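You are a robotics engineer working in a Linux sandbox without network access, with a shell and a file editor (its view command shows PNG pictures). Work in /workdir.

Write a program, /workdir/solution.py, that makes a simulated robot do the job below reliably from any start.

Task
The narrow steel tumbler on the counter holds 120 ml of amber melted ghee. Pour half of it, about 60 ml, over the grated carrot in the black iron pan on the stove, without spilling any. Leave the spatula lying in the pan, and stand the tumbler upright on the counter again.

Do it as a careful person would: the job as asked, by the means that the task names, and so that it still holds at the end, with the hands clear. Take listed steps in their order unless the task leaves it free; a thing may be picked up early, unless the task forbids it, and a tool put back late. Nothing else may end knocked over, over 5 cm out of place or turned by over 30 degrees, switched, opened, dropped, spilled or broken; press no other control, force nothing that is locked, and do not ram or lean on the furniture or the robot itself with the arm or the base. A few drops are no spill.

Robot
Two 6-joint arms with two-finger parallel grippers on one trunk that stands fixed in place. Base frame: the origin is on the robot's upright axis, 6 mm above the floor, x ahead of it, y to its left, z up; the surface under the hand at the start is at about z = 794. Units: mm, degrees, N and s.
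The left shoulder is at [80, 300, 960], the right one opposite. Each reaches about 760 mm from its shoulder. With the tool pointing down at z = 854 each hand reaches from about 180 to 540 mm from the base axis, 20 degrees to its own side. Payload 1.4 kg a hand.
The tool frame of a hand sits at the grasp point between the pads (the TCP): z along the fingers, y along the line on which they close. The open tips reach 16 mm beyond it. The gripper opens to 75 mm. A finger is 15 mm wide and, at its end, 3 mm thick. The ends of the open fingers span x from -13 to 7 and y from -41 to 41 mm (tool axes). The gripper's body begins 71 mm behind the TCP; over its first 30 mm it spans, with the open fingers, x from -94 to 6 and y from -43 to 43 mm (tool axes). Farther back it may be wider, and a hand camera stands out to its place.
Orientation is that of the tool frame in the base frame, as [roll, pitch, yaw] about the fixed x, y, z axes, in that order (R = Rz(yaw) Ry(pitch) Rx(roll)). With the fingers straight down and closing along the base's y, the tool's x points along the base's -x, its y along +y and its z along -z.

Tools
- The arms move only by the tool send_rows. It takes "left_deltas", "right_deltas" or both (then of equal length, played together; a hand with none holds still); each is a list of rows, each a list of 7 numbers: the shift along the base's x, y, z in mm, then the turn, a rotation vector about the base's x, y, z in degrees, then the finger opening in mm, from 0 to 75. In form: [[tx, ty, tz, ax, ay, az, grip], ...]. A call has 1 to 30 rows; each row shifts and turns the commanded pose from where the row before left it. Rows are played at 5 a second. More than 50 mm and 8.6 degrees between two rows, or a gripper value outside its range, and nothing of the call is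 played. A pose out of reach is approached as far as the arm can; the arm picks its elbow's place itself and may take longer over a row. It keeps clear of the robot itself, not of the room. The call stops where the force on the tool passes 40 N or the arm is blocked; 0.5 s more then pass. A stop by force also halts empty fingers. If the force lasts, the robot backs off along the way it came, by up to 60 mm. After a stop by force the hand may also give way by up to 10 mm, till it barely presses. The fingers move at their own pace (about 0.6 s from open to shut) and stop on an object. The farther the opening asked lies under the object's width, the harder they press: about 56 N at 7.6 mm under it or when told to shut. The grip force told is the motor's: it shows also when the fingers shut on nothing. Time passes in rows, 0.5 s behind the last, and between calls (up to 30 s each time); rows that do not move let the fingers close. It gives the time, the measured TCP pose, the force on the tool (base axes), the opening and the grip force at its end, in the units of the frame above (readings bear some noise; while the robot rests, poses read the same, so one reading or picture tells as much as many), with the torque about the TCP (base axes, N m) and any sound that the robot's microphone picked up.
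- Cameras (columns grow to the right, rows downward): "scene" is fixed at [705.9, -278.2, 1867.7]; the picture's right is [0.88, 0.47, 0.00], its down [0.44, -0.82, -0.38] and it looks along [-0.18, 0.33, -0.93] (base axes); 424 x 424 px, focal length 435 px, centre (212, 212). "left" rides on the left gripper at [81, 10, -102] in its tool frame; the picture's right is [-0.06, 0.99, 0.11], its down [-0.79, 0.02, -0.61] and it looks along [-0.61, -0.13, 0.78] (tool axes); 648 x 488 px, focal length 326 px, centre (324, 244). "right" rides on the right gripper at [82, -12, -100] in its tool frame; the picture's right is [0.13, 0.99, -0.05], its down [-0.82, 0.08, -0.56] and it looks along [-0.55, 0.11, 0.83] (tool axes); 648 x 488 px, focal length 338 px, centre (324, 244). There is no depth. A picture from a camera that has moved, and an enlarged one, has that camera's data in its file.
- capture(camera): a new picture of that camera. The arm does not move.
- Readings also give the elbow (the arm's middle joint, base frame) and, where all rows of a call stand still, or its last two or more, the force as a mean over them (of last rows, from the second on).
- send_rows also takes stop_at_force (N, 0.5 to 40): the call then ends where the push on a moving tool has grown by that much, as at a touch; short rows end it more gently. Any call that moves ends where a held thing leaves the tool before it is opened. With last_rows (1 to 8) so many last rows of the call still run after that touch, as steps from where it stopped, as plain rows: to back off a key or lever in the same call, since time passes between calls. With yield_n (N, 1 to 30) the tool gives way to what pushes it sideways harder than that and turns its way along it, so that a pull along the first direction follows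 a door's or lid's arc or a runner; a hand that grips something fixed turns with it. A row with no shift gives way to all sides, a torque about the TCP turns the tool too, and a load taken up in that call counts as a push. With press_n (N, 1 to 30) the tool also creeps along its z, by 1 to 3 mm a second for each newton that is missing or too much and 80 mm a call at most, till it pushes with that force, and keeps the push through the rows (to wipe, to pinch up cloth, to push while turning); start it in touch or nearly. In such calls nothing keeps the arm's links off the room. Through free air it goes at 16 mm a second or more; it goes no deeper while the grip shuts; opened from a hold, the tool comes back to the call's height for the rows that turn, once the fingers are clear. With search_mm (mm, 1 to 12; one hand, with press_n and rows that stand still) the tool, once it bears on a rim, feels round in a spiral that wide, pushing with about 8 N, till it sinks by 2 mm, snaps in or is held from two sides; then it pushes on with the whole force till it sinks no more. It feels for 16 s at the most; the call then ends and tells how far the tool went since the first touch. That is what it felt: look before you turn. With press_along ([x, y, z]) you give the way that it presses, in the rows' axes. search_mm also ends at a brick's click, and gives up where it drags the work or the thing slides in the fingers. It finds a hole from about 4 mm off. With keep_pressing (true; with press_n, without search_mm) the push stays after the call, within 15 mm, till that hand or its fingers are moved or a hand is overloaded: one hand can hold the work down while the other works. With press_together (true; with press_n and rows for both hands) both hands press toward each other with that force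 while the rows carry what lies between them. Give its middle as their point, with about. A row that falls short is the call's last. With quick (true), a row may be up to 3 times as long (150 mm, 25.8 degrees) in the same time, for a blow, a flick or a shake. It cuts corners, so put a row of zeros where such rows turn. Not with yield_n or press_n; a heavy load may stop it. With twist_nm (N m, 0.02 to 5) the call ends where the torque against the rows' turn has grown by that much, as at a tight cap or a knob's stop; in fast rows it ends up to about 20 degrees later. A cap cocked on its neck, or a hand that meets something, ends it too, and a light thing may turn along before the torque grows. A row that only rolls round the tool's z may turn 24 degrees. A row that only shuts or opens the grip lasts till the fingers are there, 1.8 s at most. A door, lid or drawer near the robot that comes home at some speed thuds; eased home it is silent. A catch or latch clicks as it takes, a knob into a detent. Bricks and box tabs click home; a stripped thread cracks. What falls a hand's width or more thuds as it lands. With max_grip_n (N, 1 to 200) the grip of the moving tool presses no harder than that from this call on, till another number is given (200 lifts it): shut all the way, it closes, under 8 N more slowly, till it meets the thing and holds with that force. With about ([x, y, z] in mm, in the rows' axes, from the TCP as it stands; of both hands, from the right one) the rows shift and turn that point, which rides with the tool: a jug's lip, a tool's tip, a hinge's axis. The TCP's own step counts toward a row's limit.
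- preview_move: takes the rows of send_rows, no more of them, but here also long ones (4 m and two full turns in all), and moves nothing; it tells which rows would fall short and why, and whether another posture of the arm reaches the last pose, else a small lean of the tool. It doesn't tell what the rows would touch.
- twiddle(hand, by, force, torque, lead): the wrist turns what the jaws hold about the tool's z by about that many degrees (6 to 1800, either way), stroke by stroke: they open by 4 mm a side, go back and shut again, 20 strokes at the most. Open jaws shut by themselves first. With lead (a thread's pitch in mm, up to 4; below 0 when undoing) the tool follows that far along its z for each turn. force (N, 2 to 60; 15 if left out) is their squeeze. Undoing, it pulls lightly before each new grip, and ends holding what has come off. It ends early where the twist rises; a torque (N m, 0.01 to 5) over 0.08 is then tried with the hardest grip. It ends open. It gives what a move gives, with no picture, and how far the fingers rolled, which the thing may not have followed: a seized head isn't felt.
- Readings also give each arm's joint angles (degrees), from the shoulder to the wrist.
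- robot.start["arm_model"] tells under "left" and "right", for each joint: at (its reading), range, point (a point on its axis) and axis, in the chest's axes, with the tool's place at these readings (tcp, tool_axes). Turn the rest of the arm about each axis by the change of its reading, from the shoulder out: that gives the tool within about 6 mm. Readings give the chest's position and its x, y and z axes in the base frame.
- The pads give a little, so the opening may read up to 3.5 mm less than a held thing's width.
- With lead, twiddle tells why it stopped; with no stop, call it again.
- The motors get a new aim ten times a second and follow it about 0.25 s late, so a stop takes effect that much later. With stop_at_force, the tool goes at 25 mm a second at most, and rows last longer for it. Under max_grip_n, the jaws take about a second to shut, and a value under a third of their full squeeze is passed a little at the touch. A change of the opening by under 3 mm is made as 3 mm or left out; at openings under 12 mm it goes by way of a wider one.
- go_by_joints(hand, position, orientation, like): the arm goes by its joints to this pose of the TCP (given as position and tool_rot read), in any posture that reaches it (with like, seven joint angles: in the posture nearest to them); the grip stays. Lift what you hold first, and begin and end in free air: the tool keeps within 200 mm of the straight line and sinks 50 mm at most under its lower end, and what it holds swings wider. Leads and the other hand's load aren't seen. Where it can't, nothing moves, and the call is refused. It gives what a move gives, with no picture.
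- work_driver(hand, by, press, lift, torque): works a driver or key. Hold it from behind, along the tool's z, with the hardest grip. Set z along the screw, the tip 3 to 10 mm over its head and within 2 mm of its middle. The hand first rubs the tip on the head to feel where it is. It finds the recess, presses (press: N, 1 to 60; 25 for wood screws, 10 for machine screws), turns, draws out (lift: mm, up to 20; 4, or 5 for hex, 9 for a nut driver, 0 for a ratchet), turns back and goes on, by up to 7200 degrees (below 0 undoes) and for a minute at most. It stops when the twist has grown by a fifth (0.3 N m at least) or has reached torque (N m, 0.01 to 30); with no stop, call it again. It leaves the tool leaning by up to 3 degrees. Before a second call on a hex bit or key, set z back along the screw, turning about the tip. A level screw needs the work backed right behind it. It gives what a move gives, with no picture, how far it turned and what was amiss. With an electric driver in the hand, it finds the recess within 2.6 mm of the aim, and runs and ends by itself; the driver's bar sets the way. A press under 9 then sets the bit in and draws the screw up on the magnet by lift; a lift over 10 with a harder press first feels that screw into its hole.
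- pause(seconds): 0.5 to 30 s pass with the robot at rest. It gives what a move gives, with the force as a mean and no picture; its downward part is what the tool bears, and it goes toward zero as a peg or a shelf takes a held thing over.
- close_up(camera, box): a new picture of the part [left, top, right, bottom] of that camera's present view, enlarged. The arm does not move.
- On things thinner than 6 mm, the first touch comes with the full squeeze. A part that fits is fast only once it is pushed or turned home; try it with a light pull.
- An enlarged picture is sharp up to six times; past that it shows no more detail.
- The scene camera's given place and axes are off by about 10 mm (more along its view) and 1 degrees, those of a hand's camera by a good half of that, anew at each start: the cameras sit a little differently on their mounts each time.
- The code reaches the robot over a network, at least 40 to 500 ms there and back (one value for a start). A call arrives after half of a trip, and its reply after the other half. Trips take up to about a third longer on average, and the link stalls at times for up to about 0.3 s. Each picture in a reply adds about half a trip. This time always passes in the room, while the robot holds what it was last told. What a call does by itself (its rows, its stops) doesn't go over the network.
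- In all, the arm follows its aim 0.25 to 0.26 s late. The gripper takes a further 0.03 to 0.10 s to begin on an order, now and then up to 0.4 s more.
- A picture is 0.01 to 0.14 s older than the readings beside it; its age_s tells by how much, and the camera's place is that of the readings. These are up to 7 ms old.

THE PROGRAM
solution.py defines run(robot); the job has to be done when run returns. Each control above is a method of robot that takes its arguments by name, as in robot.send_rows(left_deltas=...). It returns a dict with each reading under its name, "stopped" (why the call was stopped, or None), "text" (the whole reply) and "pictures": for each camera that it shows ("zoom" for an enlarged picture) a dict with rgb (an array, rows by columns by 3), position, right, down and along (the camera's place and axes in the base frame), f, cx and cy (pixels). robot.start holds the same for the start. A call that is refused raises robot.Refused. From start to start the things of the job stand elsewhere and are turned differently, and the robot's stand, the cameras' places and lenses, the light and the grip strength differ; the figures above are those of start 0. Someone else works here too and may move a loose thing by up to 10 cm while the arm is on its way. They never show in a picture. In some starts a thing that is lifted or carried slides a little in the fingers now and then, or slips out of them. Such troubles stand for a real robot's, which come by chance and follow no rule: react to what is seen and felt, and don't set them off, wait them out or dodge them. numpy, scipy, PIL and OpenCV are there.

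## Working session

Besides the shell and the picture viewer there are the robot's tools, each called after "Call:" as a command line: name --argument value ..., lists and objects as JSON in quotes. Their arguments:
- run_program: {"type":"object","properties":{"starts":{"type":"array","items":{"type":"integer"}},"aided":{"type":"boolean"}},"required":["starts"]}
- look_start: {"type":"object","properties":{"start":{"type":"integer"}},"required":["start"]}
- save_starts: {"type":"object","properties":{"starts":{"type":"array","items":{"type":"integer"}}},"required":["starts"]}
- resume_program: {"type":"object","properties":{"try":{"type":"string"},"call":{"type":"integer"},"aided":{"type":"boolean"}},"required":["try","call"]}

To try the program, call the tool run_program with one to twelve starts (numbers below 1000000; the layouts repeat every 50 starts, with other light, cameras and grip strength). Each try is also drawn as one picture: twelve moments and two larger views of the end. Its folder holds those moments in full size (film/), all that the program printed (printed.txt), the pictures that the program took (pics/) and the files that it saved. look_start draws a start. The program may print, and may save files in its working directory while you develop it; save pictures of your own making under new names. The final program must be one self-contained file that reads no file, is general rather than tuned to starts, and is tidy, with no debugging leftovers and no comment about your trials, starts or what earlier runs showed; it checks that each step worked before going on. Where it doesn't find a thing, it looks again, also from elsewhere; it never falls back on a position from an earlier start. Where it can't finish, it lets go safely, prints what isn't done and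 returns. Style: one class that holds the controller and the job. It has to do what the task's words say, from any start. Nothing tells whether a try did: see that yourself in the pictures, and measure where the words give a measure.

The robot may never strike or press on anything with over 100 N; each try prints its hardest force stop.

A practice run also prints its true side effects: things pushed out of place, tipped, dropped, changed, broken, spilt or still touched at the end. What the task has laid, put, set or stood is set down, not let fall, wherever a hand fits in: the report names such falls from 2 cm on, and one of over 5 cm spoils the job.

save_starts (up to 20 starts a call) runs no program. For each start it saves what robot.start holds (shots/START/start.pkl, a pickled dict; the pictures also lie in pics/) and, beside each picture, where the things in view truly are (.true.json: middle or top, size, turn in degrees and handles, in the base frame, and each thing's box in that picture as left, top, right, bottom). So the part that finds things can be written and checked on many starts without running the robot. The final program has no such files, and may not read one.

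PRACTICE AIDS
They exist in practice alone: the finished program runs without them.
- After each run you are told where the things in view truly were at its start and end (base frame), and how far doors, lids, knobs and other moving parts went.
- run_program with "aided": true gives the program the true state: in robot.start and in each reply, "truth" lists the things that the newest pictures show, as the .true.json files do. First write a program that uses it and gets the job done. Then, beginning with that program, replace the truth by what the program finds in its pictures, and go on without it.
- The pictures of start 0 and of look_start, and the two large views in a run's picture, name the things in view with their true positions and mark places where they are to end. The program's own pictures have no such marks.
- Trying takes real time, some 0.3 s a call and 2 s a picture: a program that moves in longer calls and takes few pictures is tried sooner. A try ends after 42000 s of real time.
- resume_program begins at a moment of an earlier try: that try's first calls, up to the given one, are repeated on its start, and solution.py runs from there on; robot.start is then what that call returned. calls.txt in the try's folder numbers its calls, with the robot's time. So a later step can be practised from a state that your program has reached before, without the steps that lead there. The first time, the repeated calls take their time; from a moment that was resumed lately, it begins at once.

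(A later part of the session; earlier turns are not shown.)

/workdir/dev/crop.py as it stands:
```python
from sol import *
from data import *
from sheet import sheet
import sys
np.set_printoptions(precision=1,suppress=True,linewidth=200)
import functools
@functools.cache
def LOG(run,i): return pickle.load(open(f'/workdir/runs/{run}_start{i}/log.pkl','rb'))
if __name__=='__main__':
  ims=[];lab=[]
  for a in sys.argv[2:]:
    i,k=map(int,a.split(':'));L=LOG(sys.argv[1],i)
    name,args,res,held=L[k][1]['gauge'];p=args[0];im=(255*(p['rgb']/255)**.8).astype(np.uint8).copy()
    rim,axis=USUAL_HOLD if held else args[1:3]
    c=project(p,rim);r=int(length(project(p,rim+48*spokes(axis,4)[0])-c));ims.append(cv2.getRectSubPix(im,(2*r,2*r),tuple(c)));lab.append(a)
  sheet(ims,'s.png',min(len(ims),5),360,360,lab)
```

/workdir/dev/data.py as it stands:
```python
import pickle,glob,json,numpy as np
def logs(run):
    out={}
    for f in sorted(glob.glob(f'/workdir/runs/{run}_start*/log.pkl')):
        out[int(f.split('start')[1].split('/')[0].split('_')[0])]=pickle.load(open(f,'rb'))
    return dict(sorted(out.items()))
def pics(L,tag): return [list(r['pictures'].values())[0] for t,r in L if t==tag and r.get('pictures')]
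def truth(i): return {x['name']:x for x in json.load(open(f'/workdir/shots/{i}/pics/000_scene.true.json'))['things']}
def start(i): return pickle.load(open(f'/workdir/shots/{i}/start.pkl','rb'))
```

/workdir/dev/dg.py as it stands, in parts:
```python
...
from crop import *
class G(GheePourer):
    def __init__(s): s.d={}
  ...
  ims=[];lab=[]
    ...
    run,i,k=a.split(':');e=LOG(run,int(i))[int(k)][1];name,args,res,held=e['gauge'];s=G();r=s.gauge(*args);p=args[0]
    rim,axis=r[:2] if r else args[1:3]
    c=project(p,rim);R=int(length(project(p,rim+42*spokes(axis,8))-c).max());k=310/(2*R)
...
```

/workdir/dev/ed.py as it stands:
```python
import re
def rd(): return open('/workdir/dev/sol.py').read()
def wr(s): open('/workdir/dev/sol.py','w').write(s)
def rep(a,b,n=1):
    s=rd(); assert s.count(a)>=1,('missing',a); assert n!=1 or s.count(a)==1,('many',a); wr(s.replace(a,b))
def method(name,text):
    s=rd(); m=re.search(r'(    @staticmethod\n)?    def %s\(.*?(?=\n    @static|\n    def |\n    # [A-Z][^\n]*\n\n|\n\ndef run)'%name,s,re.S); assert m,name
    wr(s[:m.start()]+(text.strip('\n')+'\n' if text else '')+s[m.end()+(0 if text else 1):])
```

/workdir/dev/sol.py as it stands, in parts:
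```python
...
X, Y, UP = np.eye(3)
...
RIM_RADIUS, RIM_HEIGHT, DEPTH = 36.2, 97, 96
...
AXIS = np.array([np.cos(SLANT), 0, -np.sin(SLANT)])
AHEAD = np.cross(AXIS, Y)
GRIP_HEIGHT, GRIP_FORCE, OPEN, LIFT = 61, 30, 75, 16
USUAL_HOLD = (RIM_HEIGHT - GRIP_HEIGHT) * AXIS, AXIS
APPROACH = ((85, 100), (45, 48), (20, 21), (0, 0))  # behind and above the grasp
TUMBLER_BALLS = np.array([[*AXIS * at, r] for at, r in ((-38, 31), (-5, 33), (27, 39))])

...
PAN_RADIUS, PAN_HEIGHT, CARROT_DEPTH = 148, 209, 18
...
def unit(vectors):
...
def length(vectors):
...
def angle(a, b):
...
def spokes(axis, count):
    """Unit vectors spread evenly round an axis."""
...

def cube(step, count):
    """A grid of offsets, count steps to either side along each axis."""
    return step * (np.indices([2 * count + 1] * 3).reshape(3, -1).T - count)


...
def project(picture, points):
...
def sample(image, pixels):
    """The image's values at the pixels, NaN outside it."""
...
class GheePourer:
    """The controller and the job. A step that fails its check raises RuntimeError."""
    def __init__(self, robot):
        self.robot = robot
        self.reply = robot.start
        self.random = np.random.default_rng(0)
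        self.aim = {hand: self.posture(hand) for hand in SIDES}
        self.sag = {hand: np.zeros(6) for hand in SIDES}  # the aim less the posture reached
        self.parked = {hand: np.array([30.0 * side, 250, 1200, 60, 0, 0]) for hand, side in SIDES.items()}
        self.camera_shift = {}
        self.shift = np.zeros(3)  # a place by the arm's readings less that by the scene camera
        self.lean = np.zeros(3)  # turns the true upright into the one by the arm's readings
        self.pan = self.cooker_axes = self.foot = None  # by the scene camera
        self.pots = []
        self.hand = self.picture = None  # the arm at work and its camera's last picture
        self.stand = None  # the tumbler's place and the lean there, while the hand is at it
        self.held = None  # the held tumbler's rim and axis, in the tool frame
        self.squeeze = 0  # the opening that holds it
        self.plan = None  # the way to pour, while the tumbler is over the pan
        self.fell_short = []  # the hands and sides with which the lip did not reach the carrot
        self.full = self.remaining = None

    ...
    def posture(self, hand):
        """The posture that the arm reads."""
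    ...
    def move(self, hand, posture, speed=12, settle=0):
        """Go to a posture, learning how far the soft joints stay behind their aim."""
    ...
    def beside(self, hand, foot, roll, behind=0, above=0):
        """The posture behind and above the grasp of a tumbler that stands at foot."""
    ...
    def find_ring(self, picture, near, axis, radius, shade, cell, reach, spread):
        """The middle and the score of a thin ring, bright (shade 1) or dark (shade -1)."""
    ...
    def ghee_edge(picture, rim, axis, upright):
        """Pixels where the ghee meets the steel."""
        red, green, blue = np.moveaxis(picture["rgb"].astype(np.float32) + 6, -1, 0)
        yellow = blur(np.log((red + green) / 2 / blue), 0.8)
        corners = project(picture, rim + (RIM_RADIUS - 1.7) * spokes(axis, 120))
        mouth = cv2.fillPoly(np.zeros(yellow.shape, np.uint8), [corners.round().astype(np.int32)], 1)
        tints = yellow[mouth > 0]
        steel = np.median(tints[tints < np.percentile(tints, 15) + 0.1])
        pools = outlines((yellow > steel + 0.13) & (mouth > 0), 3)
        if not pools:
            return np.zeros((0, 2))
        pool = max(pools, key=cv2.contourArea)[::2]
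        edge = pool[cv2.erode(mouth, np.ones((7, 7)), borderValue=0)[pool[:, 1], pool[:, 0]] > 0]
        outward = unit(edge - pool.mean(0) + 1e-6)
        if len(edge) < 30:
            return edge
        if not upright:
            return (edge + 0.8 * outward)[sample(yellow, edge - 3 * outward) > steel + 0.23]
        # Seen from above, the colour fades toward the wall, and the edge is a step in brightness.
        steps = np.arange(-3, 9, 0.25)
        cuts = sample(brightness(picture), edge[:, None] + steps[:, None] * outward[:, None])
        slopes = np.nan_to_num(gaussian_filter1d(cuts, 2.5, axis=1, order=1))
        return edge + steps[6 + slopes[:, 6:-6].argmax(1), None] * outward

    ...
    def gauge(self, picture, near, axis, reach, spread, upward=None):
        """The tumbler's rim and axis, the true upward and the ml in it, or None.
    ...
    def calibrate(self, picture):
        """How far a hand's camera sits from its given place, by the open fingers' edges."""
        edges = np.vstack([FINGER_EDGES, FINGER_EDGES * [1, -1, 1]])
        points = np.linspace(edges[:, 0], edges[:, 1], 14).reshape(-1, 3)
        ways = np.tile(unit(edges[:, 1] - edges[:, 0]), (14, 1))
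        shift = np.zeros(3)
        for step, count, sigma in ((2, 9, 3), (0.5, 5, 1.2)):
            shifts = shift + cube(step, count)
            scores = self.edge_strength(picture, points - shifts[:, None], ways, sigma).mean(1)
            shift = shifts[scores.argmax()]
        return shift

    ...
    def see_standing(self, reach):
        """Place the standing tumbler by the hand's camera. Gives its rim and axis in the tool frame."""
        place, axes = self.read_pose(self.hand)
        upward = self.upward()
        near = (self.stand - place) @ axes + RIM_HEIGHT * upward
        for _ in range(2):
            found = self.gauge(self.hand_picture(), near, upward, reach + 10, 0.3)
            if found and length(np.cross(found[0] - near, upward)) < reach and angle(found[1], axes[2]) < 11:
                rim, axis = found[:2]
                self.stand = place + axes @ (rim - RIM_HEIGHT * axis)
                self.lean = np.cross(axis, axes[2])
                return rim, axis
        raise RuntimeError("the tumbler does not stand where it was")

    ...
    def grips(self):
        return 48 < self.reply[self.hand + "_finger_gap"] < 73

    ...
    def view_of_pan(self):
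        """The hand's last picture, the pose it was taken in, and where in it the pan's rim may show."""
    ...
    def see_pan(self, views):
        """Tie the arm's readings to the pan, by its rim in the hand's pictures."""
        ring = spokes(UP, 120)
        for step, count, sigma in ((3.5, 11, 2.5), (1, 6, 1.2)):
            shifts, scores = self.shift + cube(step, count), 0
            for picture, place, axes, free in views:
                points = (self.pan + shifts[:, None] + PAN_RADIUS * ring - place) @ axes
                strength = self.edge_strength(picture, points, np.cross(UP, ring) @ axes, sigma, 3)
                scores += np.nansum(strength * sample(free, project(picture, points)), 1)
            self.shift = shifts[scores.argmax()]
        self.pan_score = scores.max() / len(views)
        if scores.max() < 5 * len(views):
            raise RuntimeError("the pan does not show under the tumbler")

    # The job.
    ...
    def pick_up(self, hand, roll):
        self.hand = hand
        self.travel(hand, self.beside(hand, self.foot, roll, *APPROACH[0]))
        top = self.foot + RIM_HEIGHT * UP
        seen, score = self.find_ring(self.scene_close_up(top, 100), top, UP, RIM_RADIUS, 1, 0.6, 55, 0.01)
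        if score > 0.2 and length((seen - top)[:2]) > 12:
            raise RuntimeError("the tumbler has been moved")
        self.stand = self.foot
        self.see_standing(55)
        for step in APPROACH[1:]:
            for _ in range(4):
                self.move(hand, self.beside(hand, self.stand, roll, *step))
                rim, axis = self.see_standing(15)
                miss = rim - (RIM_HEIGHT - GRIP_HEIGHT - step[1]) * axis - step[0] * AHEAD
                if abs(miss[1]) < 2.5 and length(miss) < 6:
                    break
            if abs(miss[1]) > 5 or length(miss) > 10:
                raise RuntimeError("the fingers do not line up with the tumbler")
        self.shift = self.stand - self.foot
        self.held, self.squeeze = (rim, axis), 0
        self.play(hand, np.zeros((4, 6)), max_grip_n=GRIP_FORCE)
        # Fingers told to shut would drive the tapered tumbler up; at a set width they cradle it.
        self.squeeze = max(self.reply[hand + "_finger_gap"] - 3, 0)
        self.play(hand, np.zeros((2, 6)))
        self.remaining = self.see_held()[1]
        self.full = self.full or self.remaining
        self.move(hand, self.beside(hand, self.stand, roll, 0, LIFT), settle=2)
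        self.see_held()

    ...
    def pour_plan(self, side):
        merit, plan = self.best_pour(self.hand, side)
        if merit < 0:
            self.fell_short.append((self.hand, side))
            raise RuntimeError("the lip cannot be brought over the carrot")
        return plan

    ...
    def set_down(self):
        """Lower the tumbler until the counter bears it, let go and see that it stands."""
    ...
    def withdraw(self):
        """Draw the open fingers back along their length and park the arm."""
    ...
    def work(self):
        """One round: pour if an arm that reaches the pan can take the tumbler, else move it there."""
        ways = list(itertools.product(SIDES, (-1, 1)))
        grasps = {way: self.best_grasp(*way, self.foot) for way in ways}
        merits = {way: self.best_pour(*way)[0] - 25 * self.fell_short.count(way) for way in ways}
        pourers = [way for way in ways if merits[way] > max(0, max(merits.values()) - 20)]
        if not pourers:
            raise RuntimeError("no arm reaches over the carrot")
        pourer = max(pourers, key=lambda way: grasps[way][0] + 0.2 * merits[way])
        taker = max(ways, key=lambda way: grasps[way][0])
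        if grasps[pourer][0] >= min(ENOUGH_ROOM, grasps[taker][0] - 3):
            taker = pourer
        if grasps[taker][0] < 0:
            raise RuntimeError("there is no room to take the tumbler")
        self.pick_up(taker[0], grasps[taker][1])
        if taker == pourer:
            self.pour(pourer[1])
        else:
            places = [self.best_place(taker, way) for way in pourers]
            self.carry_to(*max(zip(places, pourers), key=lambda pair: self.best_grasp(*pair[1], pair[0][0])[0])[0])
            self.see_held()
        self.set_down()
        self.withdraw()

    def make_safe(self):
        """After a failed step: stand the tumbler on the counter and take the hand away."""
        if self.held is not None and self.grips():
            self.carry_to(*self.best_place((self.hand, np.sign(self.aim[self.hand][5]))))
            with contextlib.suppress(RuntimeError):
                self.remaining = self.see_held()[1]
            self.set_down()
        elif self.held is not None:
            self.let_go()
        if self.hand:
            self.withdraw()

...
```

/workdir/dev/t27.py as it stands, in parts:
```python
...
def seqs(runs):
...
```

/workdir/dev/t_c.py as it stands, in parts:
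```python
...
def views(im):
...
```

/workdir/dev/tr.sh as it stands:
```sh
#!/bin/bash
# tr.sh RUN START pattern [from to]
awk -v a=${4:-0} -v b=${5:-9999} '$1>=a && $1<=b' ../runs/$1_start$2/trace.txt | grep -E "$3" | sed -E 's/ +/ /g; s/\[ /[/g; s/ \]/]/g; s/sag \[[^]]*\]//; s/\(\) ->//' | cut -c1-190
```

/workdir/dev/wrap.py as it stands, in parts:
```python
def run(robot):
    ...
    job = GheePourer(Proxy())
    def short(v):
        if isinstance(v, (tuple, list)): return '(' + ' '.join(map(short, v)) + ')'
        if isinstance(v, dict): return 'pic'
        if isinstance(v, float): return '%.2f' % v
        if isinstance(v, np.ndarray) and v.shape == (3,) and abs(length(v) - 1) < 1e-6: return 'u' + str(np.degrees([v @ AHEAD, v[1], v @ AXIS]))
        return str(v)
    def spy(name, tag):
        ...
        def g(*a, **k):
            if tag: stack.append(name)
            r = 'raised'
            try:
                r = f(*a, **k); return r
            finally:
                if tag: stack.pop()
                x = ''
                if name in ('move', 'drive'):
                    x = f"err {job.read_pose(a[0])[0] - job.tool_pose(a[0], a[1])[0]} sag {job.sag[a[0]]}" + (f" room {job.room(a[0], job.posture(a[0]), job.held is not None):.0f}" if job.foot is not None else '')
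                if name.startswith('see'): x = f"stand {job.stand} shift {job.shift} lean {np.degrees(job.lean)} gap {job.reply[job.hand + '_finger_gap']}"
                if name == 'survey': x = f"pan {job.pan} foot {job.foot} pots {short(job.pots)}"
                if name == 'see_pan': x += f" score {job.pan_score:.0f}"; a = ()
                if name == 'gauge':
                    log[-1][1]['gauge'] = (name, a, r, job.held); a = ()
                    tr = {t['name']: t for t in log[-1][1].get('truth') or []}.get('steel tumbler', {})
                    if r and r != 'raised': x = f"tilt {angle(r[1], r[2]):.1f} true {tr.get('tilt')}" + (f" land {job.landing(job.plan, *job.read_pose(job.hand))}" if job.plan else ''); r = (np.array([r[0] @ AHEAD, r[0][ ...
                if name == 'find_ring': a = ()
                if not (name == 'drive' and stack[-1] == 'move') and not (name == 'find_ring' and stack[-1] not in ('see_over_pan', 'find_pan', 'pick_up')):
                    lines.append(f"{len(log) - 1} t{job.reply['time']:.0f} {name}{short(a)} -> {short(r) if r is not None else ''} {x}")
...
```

```bash
cd /workdir/dev; cat > t31.py <<'E'
from dg import *
import sol
D={d['lab']:d for d in pickle.load(open('set3.pkl','rb'))}
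ls=sol.least_squares
for a in sys.argv[1:]:
    s=G()
    def spy(*a,**k):
        r=ls(*a,**k);nb=len(s.d[0]);ns=len(s.d.get(2,()));f=abs(r.fun[:-4])<1.7
        print('  ',r.x,[f"{p.sum()}/{len(p)}" for p in (f[:nb],f[nb:len(f)-ns],f[len(f)-ns:])]);return r
    sol.least_squares=spy;print(a);s.gauge(*D[a]['args'])
E
python t31.py 012:78:57 012:78:69 012:88:53 012:55:86
```

```text
012:78:57
   [  6.1  11.1 121.7  -9.4   2.6   0.    0.   35.6] ['38/120', '31/63', '0/0']
   [  5.8  11.1 122.   -9.8   2.8   0.    0.   34.8] ['41/120', '36/67', '4/22']
   [  5.8  11.1 122.   -9.7   2.7   0.    0.   34.9] ['41/120', '36/65', '7/13']
   [  5.9  11.1 121.9  -9.7   2.7   0.    0.   34.8] ['40/120', '36/65', '7/12']
012:78:69
   [  8.2  10.3 119.4  -4.9   0.6   0.    0.   45.7] ['97/120', '18/54', '0/0']
   [  9.4  10.2 116.5  -2.   -0.9   0.    0.   51.1] ['120/120', '26/59', '3/16']
   [  9.5  10.2 116.3  -1.8  -1.    0.    0.   51.4] ['120/120', '26/32', '3/9']
   [  9.5  10.2 116.3  -1.8  -1.    0.    0.   51.4] ['120/120', '26/32', '2/9']
012:88:53
   [  2.4  12.6 141.8  -1.9   0.4   0.    0.   46.7] ['72/90', '20/36', '0/0']
   [  2.3  12.5 141.6  -1.3  -1.    0.    0.   49.9] ['80/89', '24/36', '13/23']
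   [  2.3  12.5 141.7  -1.3  -1.1   0.    0.   50. ] ['83/84', '24/29', '15/21']
   [  2.3  12.5 141.6  -1.3  -1.1   0.    0.   50. ] ['83/84', '24/28', '16/22']
012:55:86
   [ 345.6 -483.1  926.7    1.7    0.1    0.     0.    25.9] ['99/107', '66/85', '0/0']
   [ 345.8 -483.4  925.2    1.7   -0.     0.     0.    26.2] ['98/104', '65/83', '38/45']
   [ 345.8 -483.4  925.2    1.6   -0.    -0.     0.    26.2] ['97/103', '66/81', '38/43']
   [ 345.7 -483.3  925.6    1.6    0.     0.     0.    26.3] ['98/103', '65/81', '40/41']
```

```bash
cd /workdir/dev; python - <<'E'
from ed import *
rep("""        pool = max(pools, key=cv2.contourArea)[::2]
        edge = pool[cv2.erode(mouth, np.ones((7, 7)), borderValue=0)[pool[:, 1], pool[:, 0]] > 0]
""","""        pool = max(pools, key=cv2.contourArea)[::2]
        usable = cv2.erode(mouth, np.ones((7, 7)), borderValue=0)
        usable[cv2.erode(cv2.fillConvexPoly(0 * mouth, cv2.convexHull(pool), 1), np.ones((7, 7))) > 0] = 0
        edge = pool[usable[pool[:, 1], pool[:, 0]] > 0]
""")
E
time OMP_NUM_THREADS=1 python t30.py stand scene held tilted | grep -v 012:88
cat > t32.py <<'E'
from crop import *
from multiprocessing import Pool
D=[d for d in pickle.load(open('set3.pkl','rb')) if d['kind']=='stand'][::2];G=GheePourer.__new__(GheePourer)
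def f(d):
    p,near,axis,reach,spread=d['args'][:5];rim,sc=G.find_ring(p,near,axis,RIM_RADIUS,1,.6,reach,spread);g=G.gauge(*d['args'])
    off=unit(np.cross(axis,np.random.normal(size=3)))*(reach*1.42+25)
    return sc,G.find_ring(p,near+off,axis,RIM_RADIUS,1,.6,reach,spread)[1],length(rim-g[0]) if g else -1
R=np.array(Pool(2).map(f,D));np.set_printoptions(precision=2);print(np.percentile(R,[0,2,10,50,90,98,100],axis=0).T)
E
OMP_NUM_THREADS=1 python t32.py
```

```text
multiprocessing.pool.RemoteTraceback: 
"""
Traceback (most recent call last):
  File "/workdir/dev/t30.py", line 5, in f
    def f(d): return G.gauge(*d['args'])
                     ~~~~~~~^^^^^^^^^^^^
  File "/workdir/dev/sol.py", line 576, in gauge
    outline = self.ghee_edge(picture, rim, axis, upward is None or angle(axis, upward) < 25)
  File "/workdir/dev/sol.py", line 529, in ghee_edge
    usable[cv2.erode(cv2.fillConvexPoly(0 * mouth, cv2.convexHull(pool), 1), np.ones((7, 7))) > 0] = 0
                                                   ~~~~~~~~~~~~~~^^^^^^
cv2.error: OpenCV(4.12.0) /io/opencv/modules/imgproc/src/convhull.cpp:143: error: (-215:Assertion failed) total >= 0 && (depth == CV_32F || depth == CV_32S) in function 'convexHull'

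"""

The above exception was the direct cause of the following exception:

Traceback (most recent call last):
  File "/workdir/dev/t30.py", line 7, in <module>
    R=Pool(2).map(f,D)
cv2.error: OpenCV(4.12.0) /io/opencv/modules/imgproc/src/convhull.cpp:143: error: (-215:Assertion failed) total >= 0 && (depth == CV_32F || depth == CV_32S) in function 'convexHull'


real	0m2.937s
user	0m3.509s
sys	0m1.349s
multiprocessing.pool.RemoteTraceback: 
"""
Traceback (most recent call last):
  File "/workdir/dev/t32.py", line 5, in f
    p,near,axis,reach,spread=d['args'][:5];rim,sc=G.find_ring(p,near,axis,RIM_RADIUS,1,.6,reach,spread);g=G.gauge(*d['args'])
                                                                                                          ~~~~~~~^^^^^^^^^^^^
  File "/workdir/dev/sol.py", line 576, in gauge
    outline = self.ghee_edge(picture, rim, axis, upward is None or angle(axis, upward) < 25)
  File "/workdir/dev/sol.py", line 529, in ghee_edge
    usable[cv2.erode(cv2.fillConvexPoly(0 * mouth, cv2.convexHull(pool), 1), np.ones((7, 7))) > 0] = 0
                                                   ~~~~~~~~~~~~~~^^^^^^
cv2.error: OpenCV(4.12.0) /io/opencv/modules/imgproc/src/convhull.cpp:143: error: (-215:Assertion failed) total >= 0 && (depth == CV_32F || depth == CV_32S) in function 'convexHull'

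"""

The above exception was the direct cause of the following exception:

Traceback (most recent call last):
  File "/workdir/dev/t32.py", line 8, in <module>
    R=np.array(Pool(2).map(f,D));np.set_printoptions(precision=2);print(np.percentile(R,[0,2,10,50,90,98,100],axis=0).T)
               ~~~~~~~~~~~^^^^^
cv2.error: OpenCV(4.12.0) /io/opencv/modules/imgproc/src/convhull.cpp:143: error: (-215:Assertion failed) total >= 0 && (depth == CV_32F || depth == CV_32S) in function 'convexHull'
```

```bash
cd /workdir/dev; python - <<'E'
from ed import *
rep("""        pool = max(pools, key=cv2.contourArea)[::2]
        usable = cv2.erode(mouth, np.ones((7, 7)), borderValue=0)
        usable[cv2.erode(cv2.fillConvexPoly(0 * mouth, cv2.convexHull(pool), 1), np.ones((7, 7))) > 0] = 0
        edge = pool[usable[pool[:, 1], pool[:, 0]] > 0]
""","""        pool = max(pools, key=cv2.contourArea)[::2].copy()
        hull = cv2.fillConvexPoly(np.zeros_like(mouth), cv2.convexHull(pool), 1)
        in_mouth, in_pool = (cv2.erode(mask, np.ones((7, 7)), borderValue=0)[pool[:, 1], pool[:, 0]]
                             for mask in (mouth, hull))
        edge = pool[in_mouth > in_pool]
""")
E
time OMP_NUM_THREADS=1 python t30.py stand scene held tilted 2>&1| grep -v 012:88 | tail -40; OMP_NUM_THREADS=1 python t32.py 2>&1 | tail -4
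```

```text
009:4:270 tilted 57 [0. 0. 0.] a0 t-2 84 -> [0. 0. 0.] a0 t-2 88
009:4:271 tilted 57 [-0.  0. -0.] a0 t-2 82 -> [-0.  0.  0.] a0 t-2 87
009:4:272 tilted 57 [-0.  0. -0.] a0 t-2 85 -> [-0.  0.  0.] a0 t-2 89
010:12:45 tilted 57 [-1.  2.  3.] a5 t-15 109 -> [-1.  1.  3.] a3 t-2 108
012:55:86 scene 0 [-15. -11.  15.] a7 t+0 0 -> [-16. -11.  15.] a2 t+0 57
012:78:57 stand 0 none -> [  3.  12. -12.] a2 t+0 121
012:78:58 stand 0 none -> none
012:78:69 stand 0 none -> [  3.  12. -12.] a2 t+0 122
012:78:70 stand 0 none -> [  3.  11. -12.] a2 t+0 122
012:78:81 stand 0 none -> [  3.  12. -12.] a2 t+0 121
012:78:82 stand 0 none -> [  3.  12. -12.] a2 t+0 121
012:78:93 stand 0 none -> none
012:78:94 stand 0 none -> none
012:78:105 stand 0 [  4.  12. -16.] a7 t+0 1 -> none
012:78:107 stand 0 none -> none
012:78:108 stand 0 none -> none
012:78:121 stand 0 none -> [  3.  12. -12.] a2 t+0 121
012:78:122 stand 0 none -> [  3.  12. -12.] a2 t+0 121
012:78:133 stand 0 none -> [  3.  12. -12.] a2 t+0 121
012:78:134 stand 0 none -> [  3.  12. -12.] a2 t+0 122
012:81:113 tilted 66 [ 1. -6. -4.] a0 t-10 47 -> [ 1. -6. -4.] a1 t-2 71
773
[[ 0.3   0.32  0.42  0.53  0.59  0.63  0.65]
 [ 0.03  0.03  0.05  0.07  0.11  0.13  0.15]
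 [-1.    0.11  0.26  0.61  3.23  7.14  9.21]]
real	3m16.633s
user	6m1.880s
sys	0m2.957s
```

```bash
cd /workdir/dev; python t31.py 012:78:58 012:78:105; sed -i 's/rim,axis=r\[:2\] if r else args\[1:3\]/rim,axis=r[:2] if r else (s.find_ring(p,args[1],args[2],RIM_RADIUS,1,.6,args[3],args[4])[0],args[2])/' dg.py; python dg.py 012:78:58 012:78:69 012:78:105 012:78:92 012:88:53
```

```text
012:78:58
012:78:105Traceback (most recent call last):
  File "/workdir/dev/dg.py", line 11, in <module>
    run,i,k=a.split(':');e=LOG(run,int(i))[int(k)][1];name,args,res,held=e['gauge'];s=G();r=s.gauge(*args);p=args[0]
                                                                         ~^^^^^^^^^
KeyError: 'gauge'
```

View /workdir/dev/s.png

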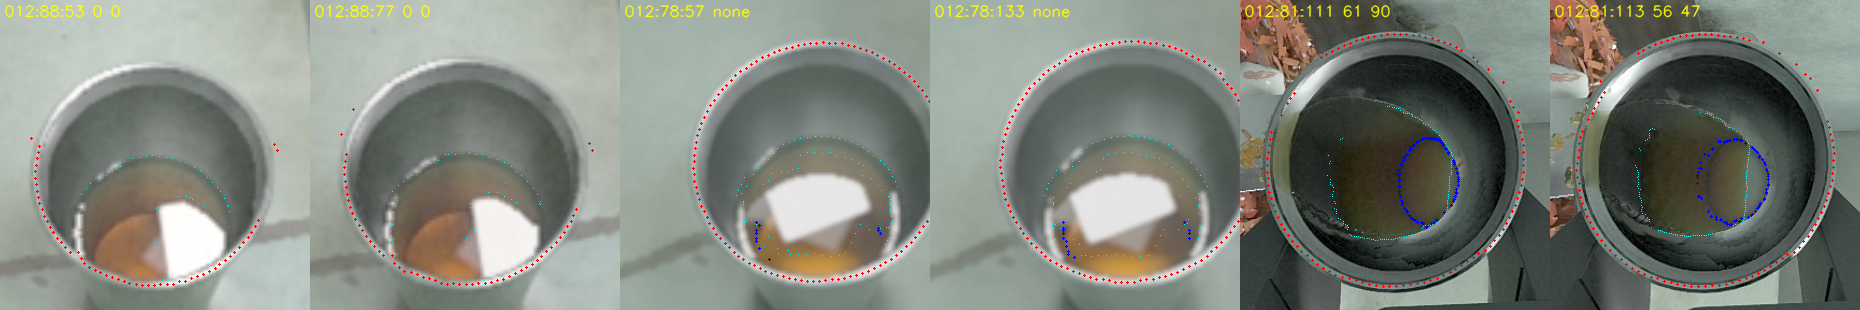

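```bash
cd /workdir/dev; python - <<'E'
from ed import *
rep("""        pool = max(pools, key=cv2.contourArea)[::2].copy()
""","""        areas = [cv2.contourArea(part) for part in pools]
        pool = np.vstack([part[::2] for part, area in zip(pools, areas) if area >= max(areas) / 4])
""")
E
time OMP_NUM_THREADS=1 python t30.py stand scene held tilted 2>&1| grep -v -E '012:(88|78).* a[12] t\+0 1[12].$' | tail -40; ./tr.sh 012 71 '.' 56 72;  ./tr.sh 012 81 '.' 33 41; python - <<'E'
from crop import *
for i,ks in((71,(60,61)),(81,(34,35))):
  for k in ks:
    r=LOG('012',i)[k][1];print(i,k,len(r['args']['left_deltas']),r['args']['left_deltas'][0][6],r['left_finger_gap'],r['left_grip_force'],r['stopped'])
for i,a,b in((71,61,74),(81,35,45)):
  print([(k,r['left_finger_gap'],r['left_grip_force']) for k,(t,r) in enumerate(LOG('012',i)) if a<k<b and 'left_finger_gap' in r])
E
```

```text
009:4:270 tilted 57 [0. 0. 0.] a0 t-2 84 -> [0. 0. 0.] a0 t-2 88
009:4:271 tilted 57 [-0.  0. -0.] a0 t-2 82 -> [-0.  0.  0.] a0 t-2 87
009:4:272 tilted 57 [-0.  0. -0.] a0 t-2 85 -> [-0.  0.  0.] a0 t-2 89
010:12:45 tilted 57 [-1.  2.  3.] a5 t-15 109 -> [-1.  1.  3.] a3 t-2 108
012:55:86 scene 0 [-15. -11.  15.] a7 t+0 0 -> [-16. -11.  15.] a2 t+0 57
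012:78:107 stand 0 none -> none
012:78:108 stand 0 none -> none
012:81:113 tilted 66 [ 1. -6. -4.] a0 t-10 47 -> [ 1. -6. -4.] a1 t-2 71
773
56 t72 gauge ([3.6 0.2 37.2] u[1.9 0.1 57.3] 55.51) tilt 66.5 true 68 land [-63.7 23.4]
56 t72 see_held (u[-10.4 -51.3 23.4] 55.51) stand [285.8 -104.9 801.8] shift [-3.2 21.4 -37.4] lean [-1.2 -2.8 -1.2] gap 61.4
56 t72 let_run 
57 t75 move(left [-12.7 533.4 1172.4 29.2 8.2 -115.] 12) -> err [-3.2 -3.2 19.4]  room 44
58 t77 move(left [-10. 526.5 1173.9 32.4 -4. -115.] 12) -> err [2.1 -0.4 -4.4]  room 27
60 t82 move(left [-7.5 481.1 1199.9 38.5 -17.7 -115.]) -> err [0.4 0.4 -1.8]  room 38
61 t86 move(left [-15.1 282.6 1253.1 53.1 -30.8 -115.1] 20) -> raised err [25.4 5.2 2.1]  room 106
61 t86 travel(left [-37.8 381.1 965.2 69.7 -46.4 -115.]) -> raised 
61 t86 best_place((left -1.00)) -> ([316.7 -101.6 838.2] -115.00) 
62 t88 move(left [-17.3 310.1 1132.5 65.9 -42.8 -115.] 20) -> err [0.7 3.4 -1.]  room 70
63 t91 move(left [-30.6 339.8 977. 66.9 -43.8 -115.] 20) -> err [-0. -0.4 0.5]  room 85
64 t92 move(left [-37.8 381.1 965.2 69.7 -46.4 -115.] 20) -> err [-0.9 1.3 -3.9]  room 44
64 t92 travel(left [-37.8 381.1 965.2 69.7 -46.4 -115.]) -> 
65 t92 gauge ([15.5 -0.1 48.7] u[6.8 -0.3 56.9] 59.32) tilt 6.0 true 5
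65 t92 see_held (u[0.8 -0.2 57.3] 59.32) stand [307.5 -86.8 801.8] shift [-9.2 14.9 -36.4] lean [-1.2 -2.8 -1.2] gap 59.5
67 t95 move(left [-36.1 379. 924.4 68.2 -51.4 -114.6]) -> err [-0.5 -0.5 0.6]  room 73
68 t96 drive(left [-35.8 373.8 932.7 64.1 -53. -116.5] 4) -> err [-1.2 -0.7 -19.4]  room 74
69 t97 drive(left [-35.8 374. 928.7 64.1 -53. -116.5] 4) -> err [-1. -0.6 -18.5]  room 74
70 t98 drive(left [-35.9 374.2 924.7 64.1 -53. -116.5] 4) -> err [-0.6 -0.6 -18.8]  room 74
71 t100 drive(left [-35.9 374.4 920.7 64.1 -53. -116.5] 4) -> err [-0.7 -1. -18.2]  room 74
72 t100 drive(left [-35.9 374.7 916.7 64.1 -53. -116.5] 4) -> err [-0.3 -1.3 -15.]  room 75
33 t51 gauge ([-1.7 0.3 36.3] u[0.1 0.7 57.3] 118.91) tilt 1.3 true 1
33 t51 see_held (u[-1.1 0.5 57.3] 118.91) stand [411.7 -139.6 811.4] shift [-6.6 -19.3 -8.] lean [3. -2.6 3.] gap 62.6
33 t51 pick_up(left 115) -> 
33 t51 best_place((left 1)) -> ([438.5 -140.1 819.4] 115) 
33 t51 best_pour(left 1) -> (138.74 (1 85 -20 [697.2 56.9 1137.3])) 
34 t57 move(left [-70.1 302.6 1123.6 51.1 33.3 115.] 20) -> err [3.3 -1.3 9.7]  room 89
35 t63 move(left [-26.6 361.2 1253. 49.7 32.5 115.] 20) -> raised err [-4.1 -3. -3.6]  room 83
35 t63 travel(left [-34.2 394.1 1258.6 43.5 29. 115.]) -> raised 
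35 t63 aim_over_carrot(1) -> raised 
35 t63 best_place((left 1.00)) -> ([438.5 -140.1 819.4] 115.00) 
36 t68 move(left [-63.1 275.8 1138.9 50.8 31.7 115.2] 20) -> err [0.5 2.6 -7.8]  room 102
37 t71 move(left [-74. 416.9 1087.1 63.1 40.5 115.] 20) -> err [-2.8 0.7 -1.9]  room 69
38 t74 move(left [-65. 513. 980.7 67.1 43.3 115.] 20) -> err [-3.2 -2.5 0.3]  room 54
38 t74 travel(left [-65. 513. 980.7 67.1 43.3 115.]) -> 
39 t74 gauge ([-3.3 0.7 47.2] u[-2.9 0.6 57.2] 119.42) tilt 2.6 true 3
39 t74 see_held (u[-0.3 0.6 57.3] 119.42) stand [431.9 -159.4 811.4] shift [-6.6 -19.3 -8.] lean [3. -2.6 3.] gap 59.8
41 t77 move(left [-64.5 514.1 963.6 68.1 40.3 115.2]) -> err [0.4 0.3 0.8]  room 62
71 60 7 59.4 60.8 11.4 None
71 61 12 59.4 59.5 1.6 stopped in row 12 (left hand): the held thing left the tool; the commanded pose is now the measured one
81 34 13 59.6 61.6 23.8 None
81 35 21 59.6 59.8 56.5 stopped in row 21 (left hand): the held thing left the tool; the commanded pose is now the measured one
[(62, 59.5, 1.7), (63, 59.5, 1.8), (64, 59.5, 1.7), (66, 59.5, 1.8), (67, 59.5, 1.4), (68, 59.5, 1.6), (69, 59.5, 1.2), (70, 59.5, 1.4), (71, 59.5, 1.3), (72, 59.5, 1.9), (73, 59.5, 1.4)]
[(36, 59.8, 56.8), (37, 59.8, 57.0), (38, 59.8, 56.5), (40, 59.8, 56.2), (41, 59.8, 56.5), (42, 59.8, 56.4), (43, 59.8, 56.7), (44, 59.8, 56.6)]
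real	3m11.131s
user	5m55.051s
sys	0m2.464s
```

```bash
cd /workdir/dev; python - <<'E'
from ed import *
rep("""GRIP_HEIGHT, GRIP_FORCE, OPEN, LIFT = 61, 30, 75, 16
USUAL_HOLD = (RIM_HEIGHT - GRIP_HEIGHT) * AXIS, AXIS
""","""GRIP_HEIGHT, GRIP_DEPTH, GRIP_FORCE, OPEN, LIFT = 61, 6, 30, 75, 16
USUAL_HOLD = (RIM_HEIGHT - GRIP_HEIGHT) * AXIS - GRIP_DEPTH * AHEAD, AXIS
""")
rep("""APPROACH = ((85, 100), (45, 48), (20, 21), (0, 0))""","""APPROACH = ((90, 100), (50, 48), (23, 21), (0, 0))""")
rep("""TUMBLER_BALLS = np.array([[*AXIS * at, r] for at, r in ((-38, 31), (-5, 33), (27, 39))])""",
"""TUMBLER_BALLS = np.array([[*USUAL_HOLD[0] - below * AXIS, r] for below, r in ((74, 31), (41, 33), (9, 39))])""")
rep("""                miss = rim - (RIM_HEIGHT - GRIP_HEIGHT - step[1]) * axis - step[0] * AHEAD
""","""                miss = rim - (RIM_HEIGHT - GRIP_HEIGHT - above) * axis - (behind - GRIP_DEPTH) * AHEAD
""")
rep("""        for step in APPROACH[1:]:
            for _ in range(4):
                self.move(hand, self.beside(hand, self.stand, roll, *step))""","""        for behind, above in APPROACH[1:]:
            for _ in range(4):
                self.move(hand, self.beside(hand, self.stand, roll, behind, above))""")
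method('play','''
    def send(self, hand, rows, **options):
        opening = OPEN if self.held is None else self.squeeze
        rows = [[*map(float, row), opening] for row in rows]
        self.reply = self.robot.send_rows(**{hand + "_deltas": rows}, **options)

    def play(self, hand, rows):
        """Send rows; if they end early, take up the aim from where the arm is."""
        for first in range(0, len(rows), 30):
            self.send(hand, rows[first:first + 30])
            stop = self.reply["stopped"] or "out of reach" in self.reply["text"] and "out of reach"
            if stop:
                self.aim[hand] = self.posture(hand) + self.sag[hand]
            self.take_up_slack()
            if stop:
                raise RuntimeError(f"the {hand} arm stopped: {stop}")

    def take_up_slack(self):
        """Narrow the grip where a slide of the tapered tumbler has left it loose."""
        while self.grips() and self.reply[self.hand + "_finger_gap"] < self.squeeze + 1.5:
            self.squeeze -= 3
            self.send(self.hand, np.zeros((2, 6)))
''')
rep("self.play(hand, np.zeros((4, 6)), max_grip_n=GRIP_FORCE)","self.send(hand, np.zeros((4, 6)), max_grip_n=GRIP_FORCE)")
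rep("""        return 48 < self.reply[self.hand + "_finger_gap"] < 73""","""        return self.held is not None and 48 < self.reply[self.hand + "_finger_gap"] < 73""")
rep("if self.held is not None and self.grips():","if self.grips():")
rep("""            if found and length(np.cross(found[0] - near, upward)) < reach and angle(found[1], axes[2]) < 11:
""","""            if not found or angle(found[1], axes[2]) > 11:  # where glare hides the ghee, the rim will do
                rim, score = self.find_ring(self.picture, near, upward, RIM_RADIUS, 1, 0.6, reach + 10, 0.3)
                found = score > 0.25 and (rim, upward)
            if found and length(np.cross(found[0] - near, upward)) < reach:
""")
rep("""            self.fell_short.append((self.hand, side))
""","")
rep("self.fell_short = []  # the hands and sides with which the lip did not reach the carrot","self.unfinished = []  # the hand and side of each round that did not come to its end")
rep("- 25 * self.fell_short.count(way)","- 15 * self.unfinished.count(way)")
rep("taker = max(ways, key=lambda way: grasps[way][0])","taker = max(ways, key=lambda way: grasps[way][0] * 0.7 ** self.unfinished.count(way))")
rep("""        self.pick_up(taker[0], grasps[taker][1])
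""","""        self.unfinished.append(taker)
        self.pick_up(taker[0], grasps[taker][1])
""")
rep("""        self.set_down()
        self.withdraw()

""","""        self.set_down()
        self.withdraw()
        self.unfinished.pop()

""")
E
python t25.py; python t10.py | sed -E 's/ [0-9]+,-?[0-9]+ \[[^]]*\]//g' | paste - - 
```

```text
1 r-1 109 [-99.  32.  85.  94.] | r1 110 [21. 51. 76. 89.]
11 l-1 108 [ 26.  37.  73. 102.] | l1 123 [ 29.  86.  96. 117.]
21 l-1 114 [ 56.  57.  91. 106.] | l1 115 [-99. -99.  92. 105.]
24 l-1 125 [ 46.  80.  96. 117.] | l1 109 [ -9.  54.  71. 100.]
31 l-1 108 [ 62.  76.  81. 105.] | l1 124 [ 72.  72.  85. 108.]
32 l-1 123 [ 58.  61.  83. 108.] | l1 111 [ 19.  52.  95. 116.]
35 r-1 118 [ 51.  72.  74. 101.] | r1 119 [ 22.  44.  68. 125.]
3 l-1 143 [106. 106. 122. 136.] | l1 143 [119. 121. 123. 136.]
0 l-115 19 P134 | l115 26 P143 | r-79 26 | r115 36	1 l-115 26 P80 | l115 33 P84 | r-95 40 P109 | r115 -25 P110
2 l-115 18 P125 | l107 -17 P136 | r-63 -10 P53 | r103 40 P57	3 l-115 -25 P143 | l107 -17 P143 | r-67 -12 | r95 40
4 l-115 -26 P134 | l111 8 P147 | r-63 23 P83 | r115 -7 P77	5 l-115 -99 | l115 -99 | r-83 40 P140 | r87 40 P141
6 l-115 -31 P122 | l115 37 P142 | r-87 40 P38 | r115 40 P34	7 l-115 -11 P139 | l115 40 P148 | r-115 40 | r115 -3
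8 l-115 -3 P143 | l111 -8 P148 | r-63 -3 | r115 40	9 l-115 38 P129 | l103 -43 P144 | r-115 -44 P81 | r103 17 P74
10 l-115 40 P134 | l115 -10 P146 | r-115 -10 P79 | r115 40 P78	11 l-115 -7 P108 | l115 40 P123 | r-115 40 P68 | r115 40 P67
12 l-115 10 P142 | l115 12 P149 | r-87 13 P105 | r115 3 P103	13 l-115 40 P118 | l115 3 P132 | r-67 6 P95 | r115 40 P92
14 l-71 40 P135 | l67 40 P129 | r-115 -99 | r115 -99	15 l-95 -20 P145 | l91 39 P148 | r-115 25 | r115 40 P16
16 l-115 26 P131 | l115 31 P142 | r-79 32 | r115 24 P11	17 l-115 -2 P125 | l99 17 P134 | r-67 23 P41 | r115 40 P50
18 l-115 -25 P119 | l115 19 P131 | r-67 33 P48 | r111 40 P49	19 l-115 5 P84 | l115 15 P90 | r-67 30 P114 | r107 40 P115
20 l-115 -34 P131 | l115 -28 P144 | r-79 40 | r115 40	21 l-115 40 P114 | l103 -42 P115 | r-115 -43 | r75 40
22 l-99 -33 P136 | l111 26 P145 | r-71 35 | r115 40	23 l-115 40 P137 | l115 40 P136 | r-115 -77 | r115 -77
24 l-115 40 P125 | l71 22 P109 | r-115 19 | r115 40	25 l-115 -20 P139 | l107 -18 P149 | r-79 -17 P84 | r75 40 P81
26 l-111 21 P146 | l115 -1 P149 | r-67 -2 | r115 40	27 l-115 35 P134 | l115 28 P143 | r-103 35 | r115 -28
28 l-107 -31 P121 | l115 -18 P137 | r-63 18 P36 | r75 40 P34	29 l-115 -62 | l115 -62 | r-91 40 P129 | r115 40 P130
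30 l-115 -18 P130 | l115 40 P138 | r-115 40 | r115 40	31 l-115 -9 P108 | l111 32 P124 | r-75 40 P76 | r115 40 P70
32 l-115 40 P123 | l111 -28 P111 | r-115 -28 | r75 4	33 l-115 40 P137 | l115 -40 P144 | r-115 -40 | r103 40
34 l-115 40 P137 | l115 -4 P149 | r-115 -3 | r115 40	35 l-115 -99 P40 | l115 -99 P55 | r-71 40 P118 | r67 40 P119
36 l-115 40 P67 | l71 14 P70 | r-71 14 P119 | r115 11 P120	37 l-115 14 P120 | l103 19 P130 | r-67 26 P68 | r115 40 P71
38 l-107 -13 P135 | l111 -13 P138 | r-87 -12 | r87 32	39 l-115 40 P127 | l115 -24 P143 | r-115 -24 | r103 40
0.5234940052032471	
```

```bash
cd /workdir/dev; cat > t33.py <<'E'
from t27 import *
s=GheePourer.__new__(GheePourer);s.hand=0
for lab,lean0,cur in seqs([int(a) for a in sys.argv[2:]]):
    T=cur[0][3]['kadai pan'];Ry=Rotation.from_euler('z',T['yaw']+90,degrees=True).as_matrix()
    s.pan=np.array(T['centre'])+Ry@[0,-13,0];s.pan[2]=T['centre'][2]+13;s.lean=lean0;views=[];o='';s.shift=np.array([0,-5,15.])
    for k,g,pose,tr in cur[:3]:
        s.picture=g[1][0];place,axes=pose;s.read_pose=lambda h:pose;rim,axis,up,ml=g[2];s.held=rim,axis
        views.append(s.view_of_pan());s.see_pan(views)
        o+=f" {(s.shift-(place+axes@(rim-48*axis)-tr['steel tumbler']['centre'])).round()} {s.pan_score:.0f}"
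    f=[];sh=s.shift
    for d in spokes(UP,int(sys.argv[1])):
        s.shift=sh+75*d
        try: s.see_pan(views[:1])
        except RuntimeError: pass
        f.append(int(s.pan_score))
    print(lab,o,f)
E
time python t33.py 6 10 11 12
```

```text
010:1:33  [-0. -4.  1.] 42 [29, 31, 6, 35, 24, 14]
010:1:79  [ 1. -4. -1.] 41 [ 1. -5. -1.] 28 [ 2. -7. -3.] 23 [31, 28, 5, 32, 23, 16]
010:12:31  [-10. -13.   8.] 41 [ -3. -11.   9.] 27 [ -3. -14.   8.] 20 [29, 21, 22, 24, 10, 15]
010:3:73  [ 15. -11. -11.] 39 [  8. -13. -14.] 22 [  7. -14. -18.] 16 [28, 19, 24, 30, 18, 10]
010:35:31  [ 3. -2.  4.] 29 [ 4. -2.  3.] 26 [2. 2. 3.] 20 [17, 27, 11, 20, 21, 17]
011:3:75  [ 18. -11. -16.] 39 [-6. -2.  6.] 21 [  6. -13. -19.] 15 [25, 20, 23, 30, 15, 9]
011:35:32  [10.  2.  1.] 30 [4. 0. 4.] 27 [6. 1. 2.] 21 [20, 26, 8, 20, 22, 17]
012:50:73  [ 3. -6. -8.] 45 [-3. -1. -5.] 34 [-3. -1. -5.] 28 [29, 15, 25, 31, 19, 14]
012:55:30  [ 7. -2. -0.] 31 [3. 0. 3.] 26 [ 3. -1.  2.] 20 [20, 14, 10, 21, 17, 7]
012:71:32  [ 6. -5. -7.] 37 [-2. -1. -2.] 32 [-2.  1. -2.] 27 [32, 21, 18, 25, 20, 8]
012:74:35  [ 7. -4. -3.] 45 [ 8. -1. -5.] 29 [ 8.  0. -7.] 19 [32, 21, 24, 30, 21, 7]
012:81:96  [-10.  -1.   2.] 48 [-4. -1. -2.] 35 [-4. -1. -3.] 26 [32, 24, 30, 33, 20, 17]
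012:82:31  [ 8. -5. -9.] 44 [ 1. -1. -5.] 35 [ 2. -2. -6.] 27 [33, 19, 18, 34, 24, 10]
real	0m33.135s
user	0m30.064s
sys	0m4.768s
```

```bash
cd /workdir/dev; python - <<'E'
from ed import *
rep('''def cube(step, count):
    """A grid of offsets, count steps to either side along each axis."""
    return step * (np.indices([2 * count + 1] * 3).reshape(3, -1).T - count)
''','''def lattice(step, counts):
    """A grid of offsets, so many steps to either side along each axis."""
    counts = np.broadcast_to(counts, 3)
    return step * (np.indices(2 * counts + 1).reshape(3, -1).T - counts)
''')
rep("shift + cube(step, count)\n","shift + lattice(step, count)\n")
rep("""        for step, count, sigma in ((3.5, 11, 2.5), (1, 6, 1.2)):
            shifts, scores = self.shift + cube(step, count), 0
""","""        searches = (5, (22, 22, 7), 3.5), (3, 7, 2.2), (1, 6, 1.2)
        for step, counts, sigma in searches if len(views) == 1 else searches[1:]:
            shifts, scores = self.shift + lattice(step, counts), 0
""")
rep("if scores.max() < 5 * len(views):","if scores.max() < 10 + 4 * len(views):")
E
time python t33.py 3 10 11 12
```

```text
010:1:33  [ 1. -4.  1.] 42 [41, 41, 41]
010:1:79  [ 1. -4. -0.] 41 [ 4. -7. -3.] 28 [ 3. -7. -4.] 23 [40, 40, 40]
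010:12:31  [-10. -13.   8.] 41 [ -3. -11.   9.] 27 [ -2. -14.   8.] 20 [40, 41, 40]
010:3:73  [ 16. -12. -12.] 39 [  9. -12. -14.] 22 [  9. -15. -20.] 16 [39, 39, 39]
010:35:31  [ 1. -2.  4.] 30 [2. 0. 4.] 26 [ 6. -0.  1.] 20 [29, 28, 29]
011:3:75  [ 17. -10. -15.] 39 [-5. -2.  6.] 21 [-10.  -1.   1.] 15 [38, 39, 38]
011:35:32  [9. 2. 1.] 31 [3. 1. 4.] 27 [6. 1. 2.] 21 [30, 30, 30]
012:50:73  [ 4. -7. -8.] 44 [-3. -1. -5.] 34 [-3. -1. -5.] 28 [44, 44, 44]
012:55:30  [ 6. -2. -0.] 31 [3. 0. 2.] 25 [2. 1. 2.] 21 [30, 30, 30]
012:71:32  [ 5. -5. -6.] 37 [-2. -0. -2.] 32 [-0.  0. -3.] 27 [37, 37, 36]
012:74:35  [10. -6. -5.] 45 [ 1. -0. -0.] 28 [ 1.  1. -3.] 20 [45, 44, 45]
012:81:96  [-10.  -2.   2.] 48 [-6. -1. -0.] 35 [-1. -1. -1.] 26 [48, 47, 48]
012:82:31  [-0. -3. -4.] 45 [ 1. -2. -6.] 35 [ 2. -2. -6.] 28 [45, 44, 45]
real	0m33.286s
user	0m28.584s
sys	0m6.522s
```

```bash
cd /workdir/dev; python - <<'E'
from ed import *
rep("""        self.pan_score = scores.max() / len(views)
        if scores.max() < 10 + 4 * len(views):
            raise RuntimeError("the pan does not show under the tumbler")
""","""        carrot = self.pan + self.shift - CARROT_DEPTH * UP + np.arange(40, 130, 20)[:, None, None] * ring
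        bare = np.nanmean([sample(free, project(picture, (carrot - place) @ axes))
                           for picture, place, axes, free in views])
        self.pan_score = scores.max() / len(views), bare
        if not (scores.max() > 10 + 4 * len(views) and bare < 0.4):
            raise RuntimeError("the pan with the carrot does not show under the tumbler")
""")
E
sed -i 's/{s.pan_score:.0f}/{s.pan_score[0]:.0f} {s.pan_score[1]:.2f}/' t33.py; sed -i 's/score {job.pan_score:.0f}/score {job.pan_score[0]:.0f} bare {job.pan_score[1]:.2f}/' wrap.py; python t33.py 0 10 11 12 | sed -E 's/\[[^]]*\]//g'
```

```text
010:1:33   42 0.13 
010:1:79   41 0.14  28 0.12  23 0.14 
010:12:31   41 0.16  27 0.14  20 0.11 
010:3:73   39 0.26  22 0.25  16 0.24 
010:35:31   30 0.28  26 0.27  20 0.27 
011:3:75   39 0.23  21 0.24  15 0.23 
011:35:32   31 0.26  27 0.23  21 0.24 
012:50:73   44 0.21  34 0.24  28 0.26 
012:55:30   31 0.27  25 0.25  21 0.24 
012:71:32   37 0.29  32 0.28  27 0.28 
012:74:35   45 0.14  28 0.18  20 0.18 
012:81:96   48 0.18  35 0.11  26 0.09 
012:82:31   45 0.22  35 0.23  28 0.23 
```

```bash
cd /workdir/dev; sed -i 's/bare < 0.4)/bare < 0.55)/' sol.py; python - <<'E'
from data import *
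print([truth(i)['steel tumbler']['centre'] for i in (23,29,27)])
s=open('wrap.py').read()
a,b=[truth(i)['steel tumbler']['centre'][:2] for i in (27,29)]
inj=f'''    at = np.array([t['centre'][:2] for t in robot.start['truth'] if t['name'] == 'steel tumbler'] or [[0, 0]])[0]
    count = [0]
    real_find = job.find_tumbler
    def fake(view, camera):
        count[0] += camera == 'scene'
        if length(at - {a}) < 8 and camera == 'scene' and count[0] <= 3: return False
        r = real_find(view, camera)
        if length(at - {b}) < 8 and count[0] == 1: job.foot = job.foot + [20, 85, 0]
        return r
    job.find_tumbler = fake
    def short(v):'''
open('wrap_inj.py','w').write(s.replace('    def short(v):',inj))
E
cat sol.py wrap_inj.py > ../solution.py; python -c "import ast;ast.parse(open('../solution.py').read())"
```

```text
[[414.0, 237.0, 859.0], [408.0, -233.0, 856.0], [457.0, 81.0, 844.0]]
```

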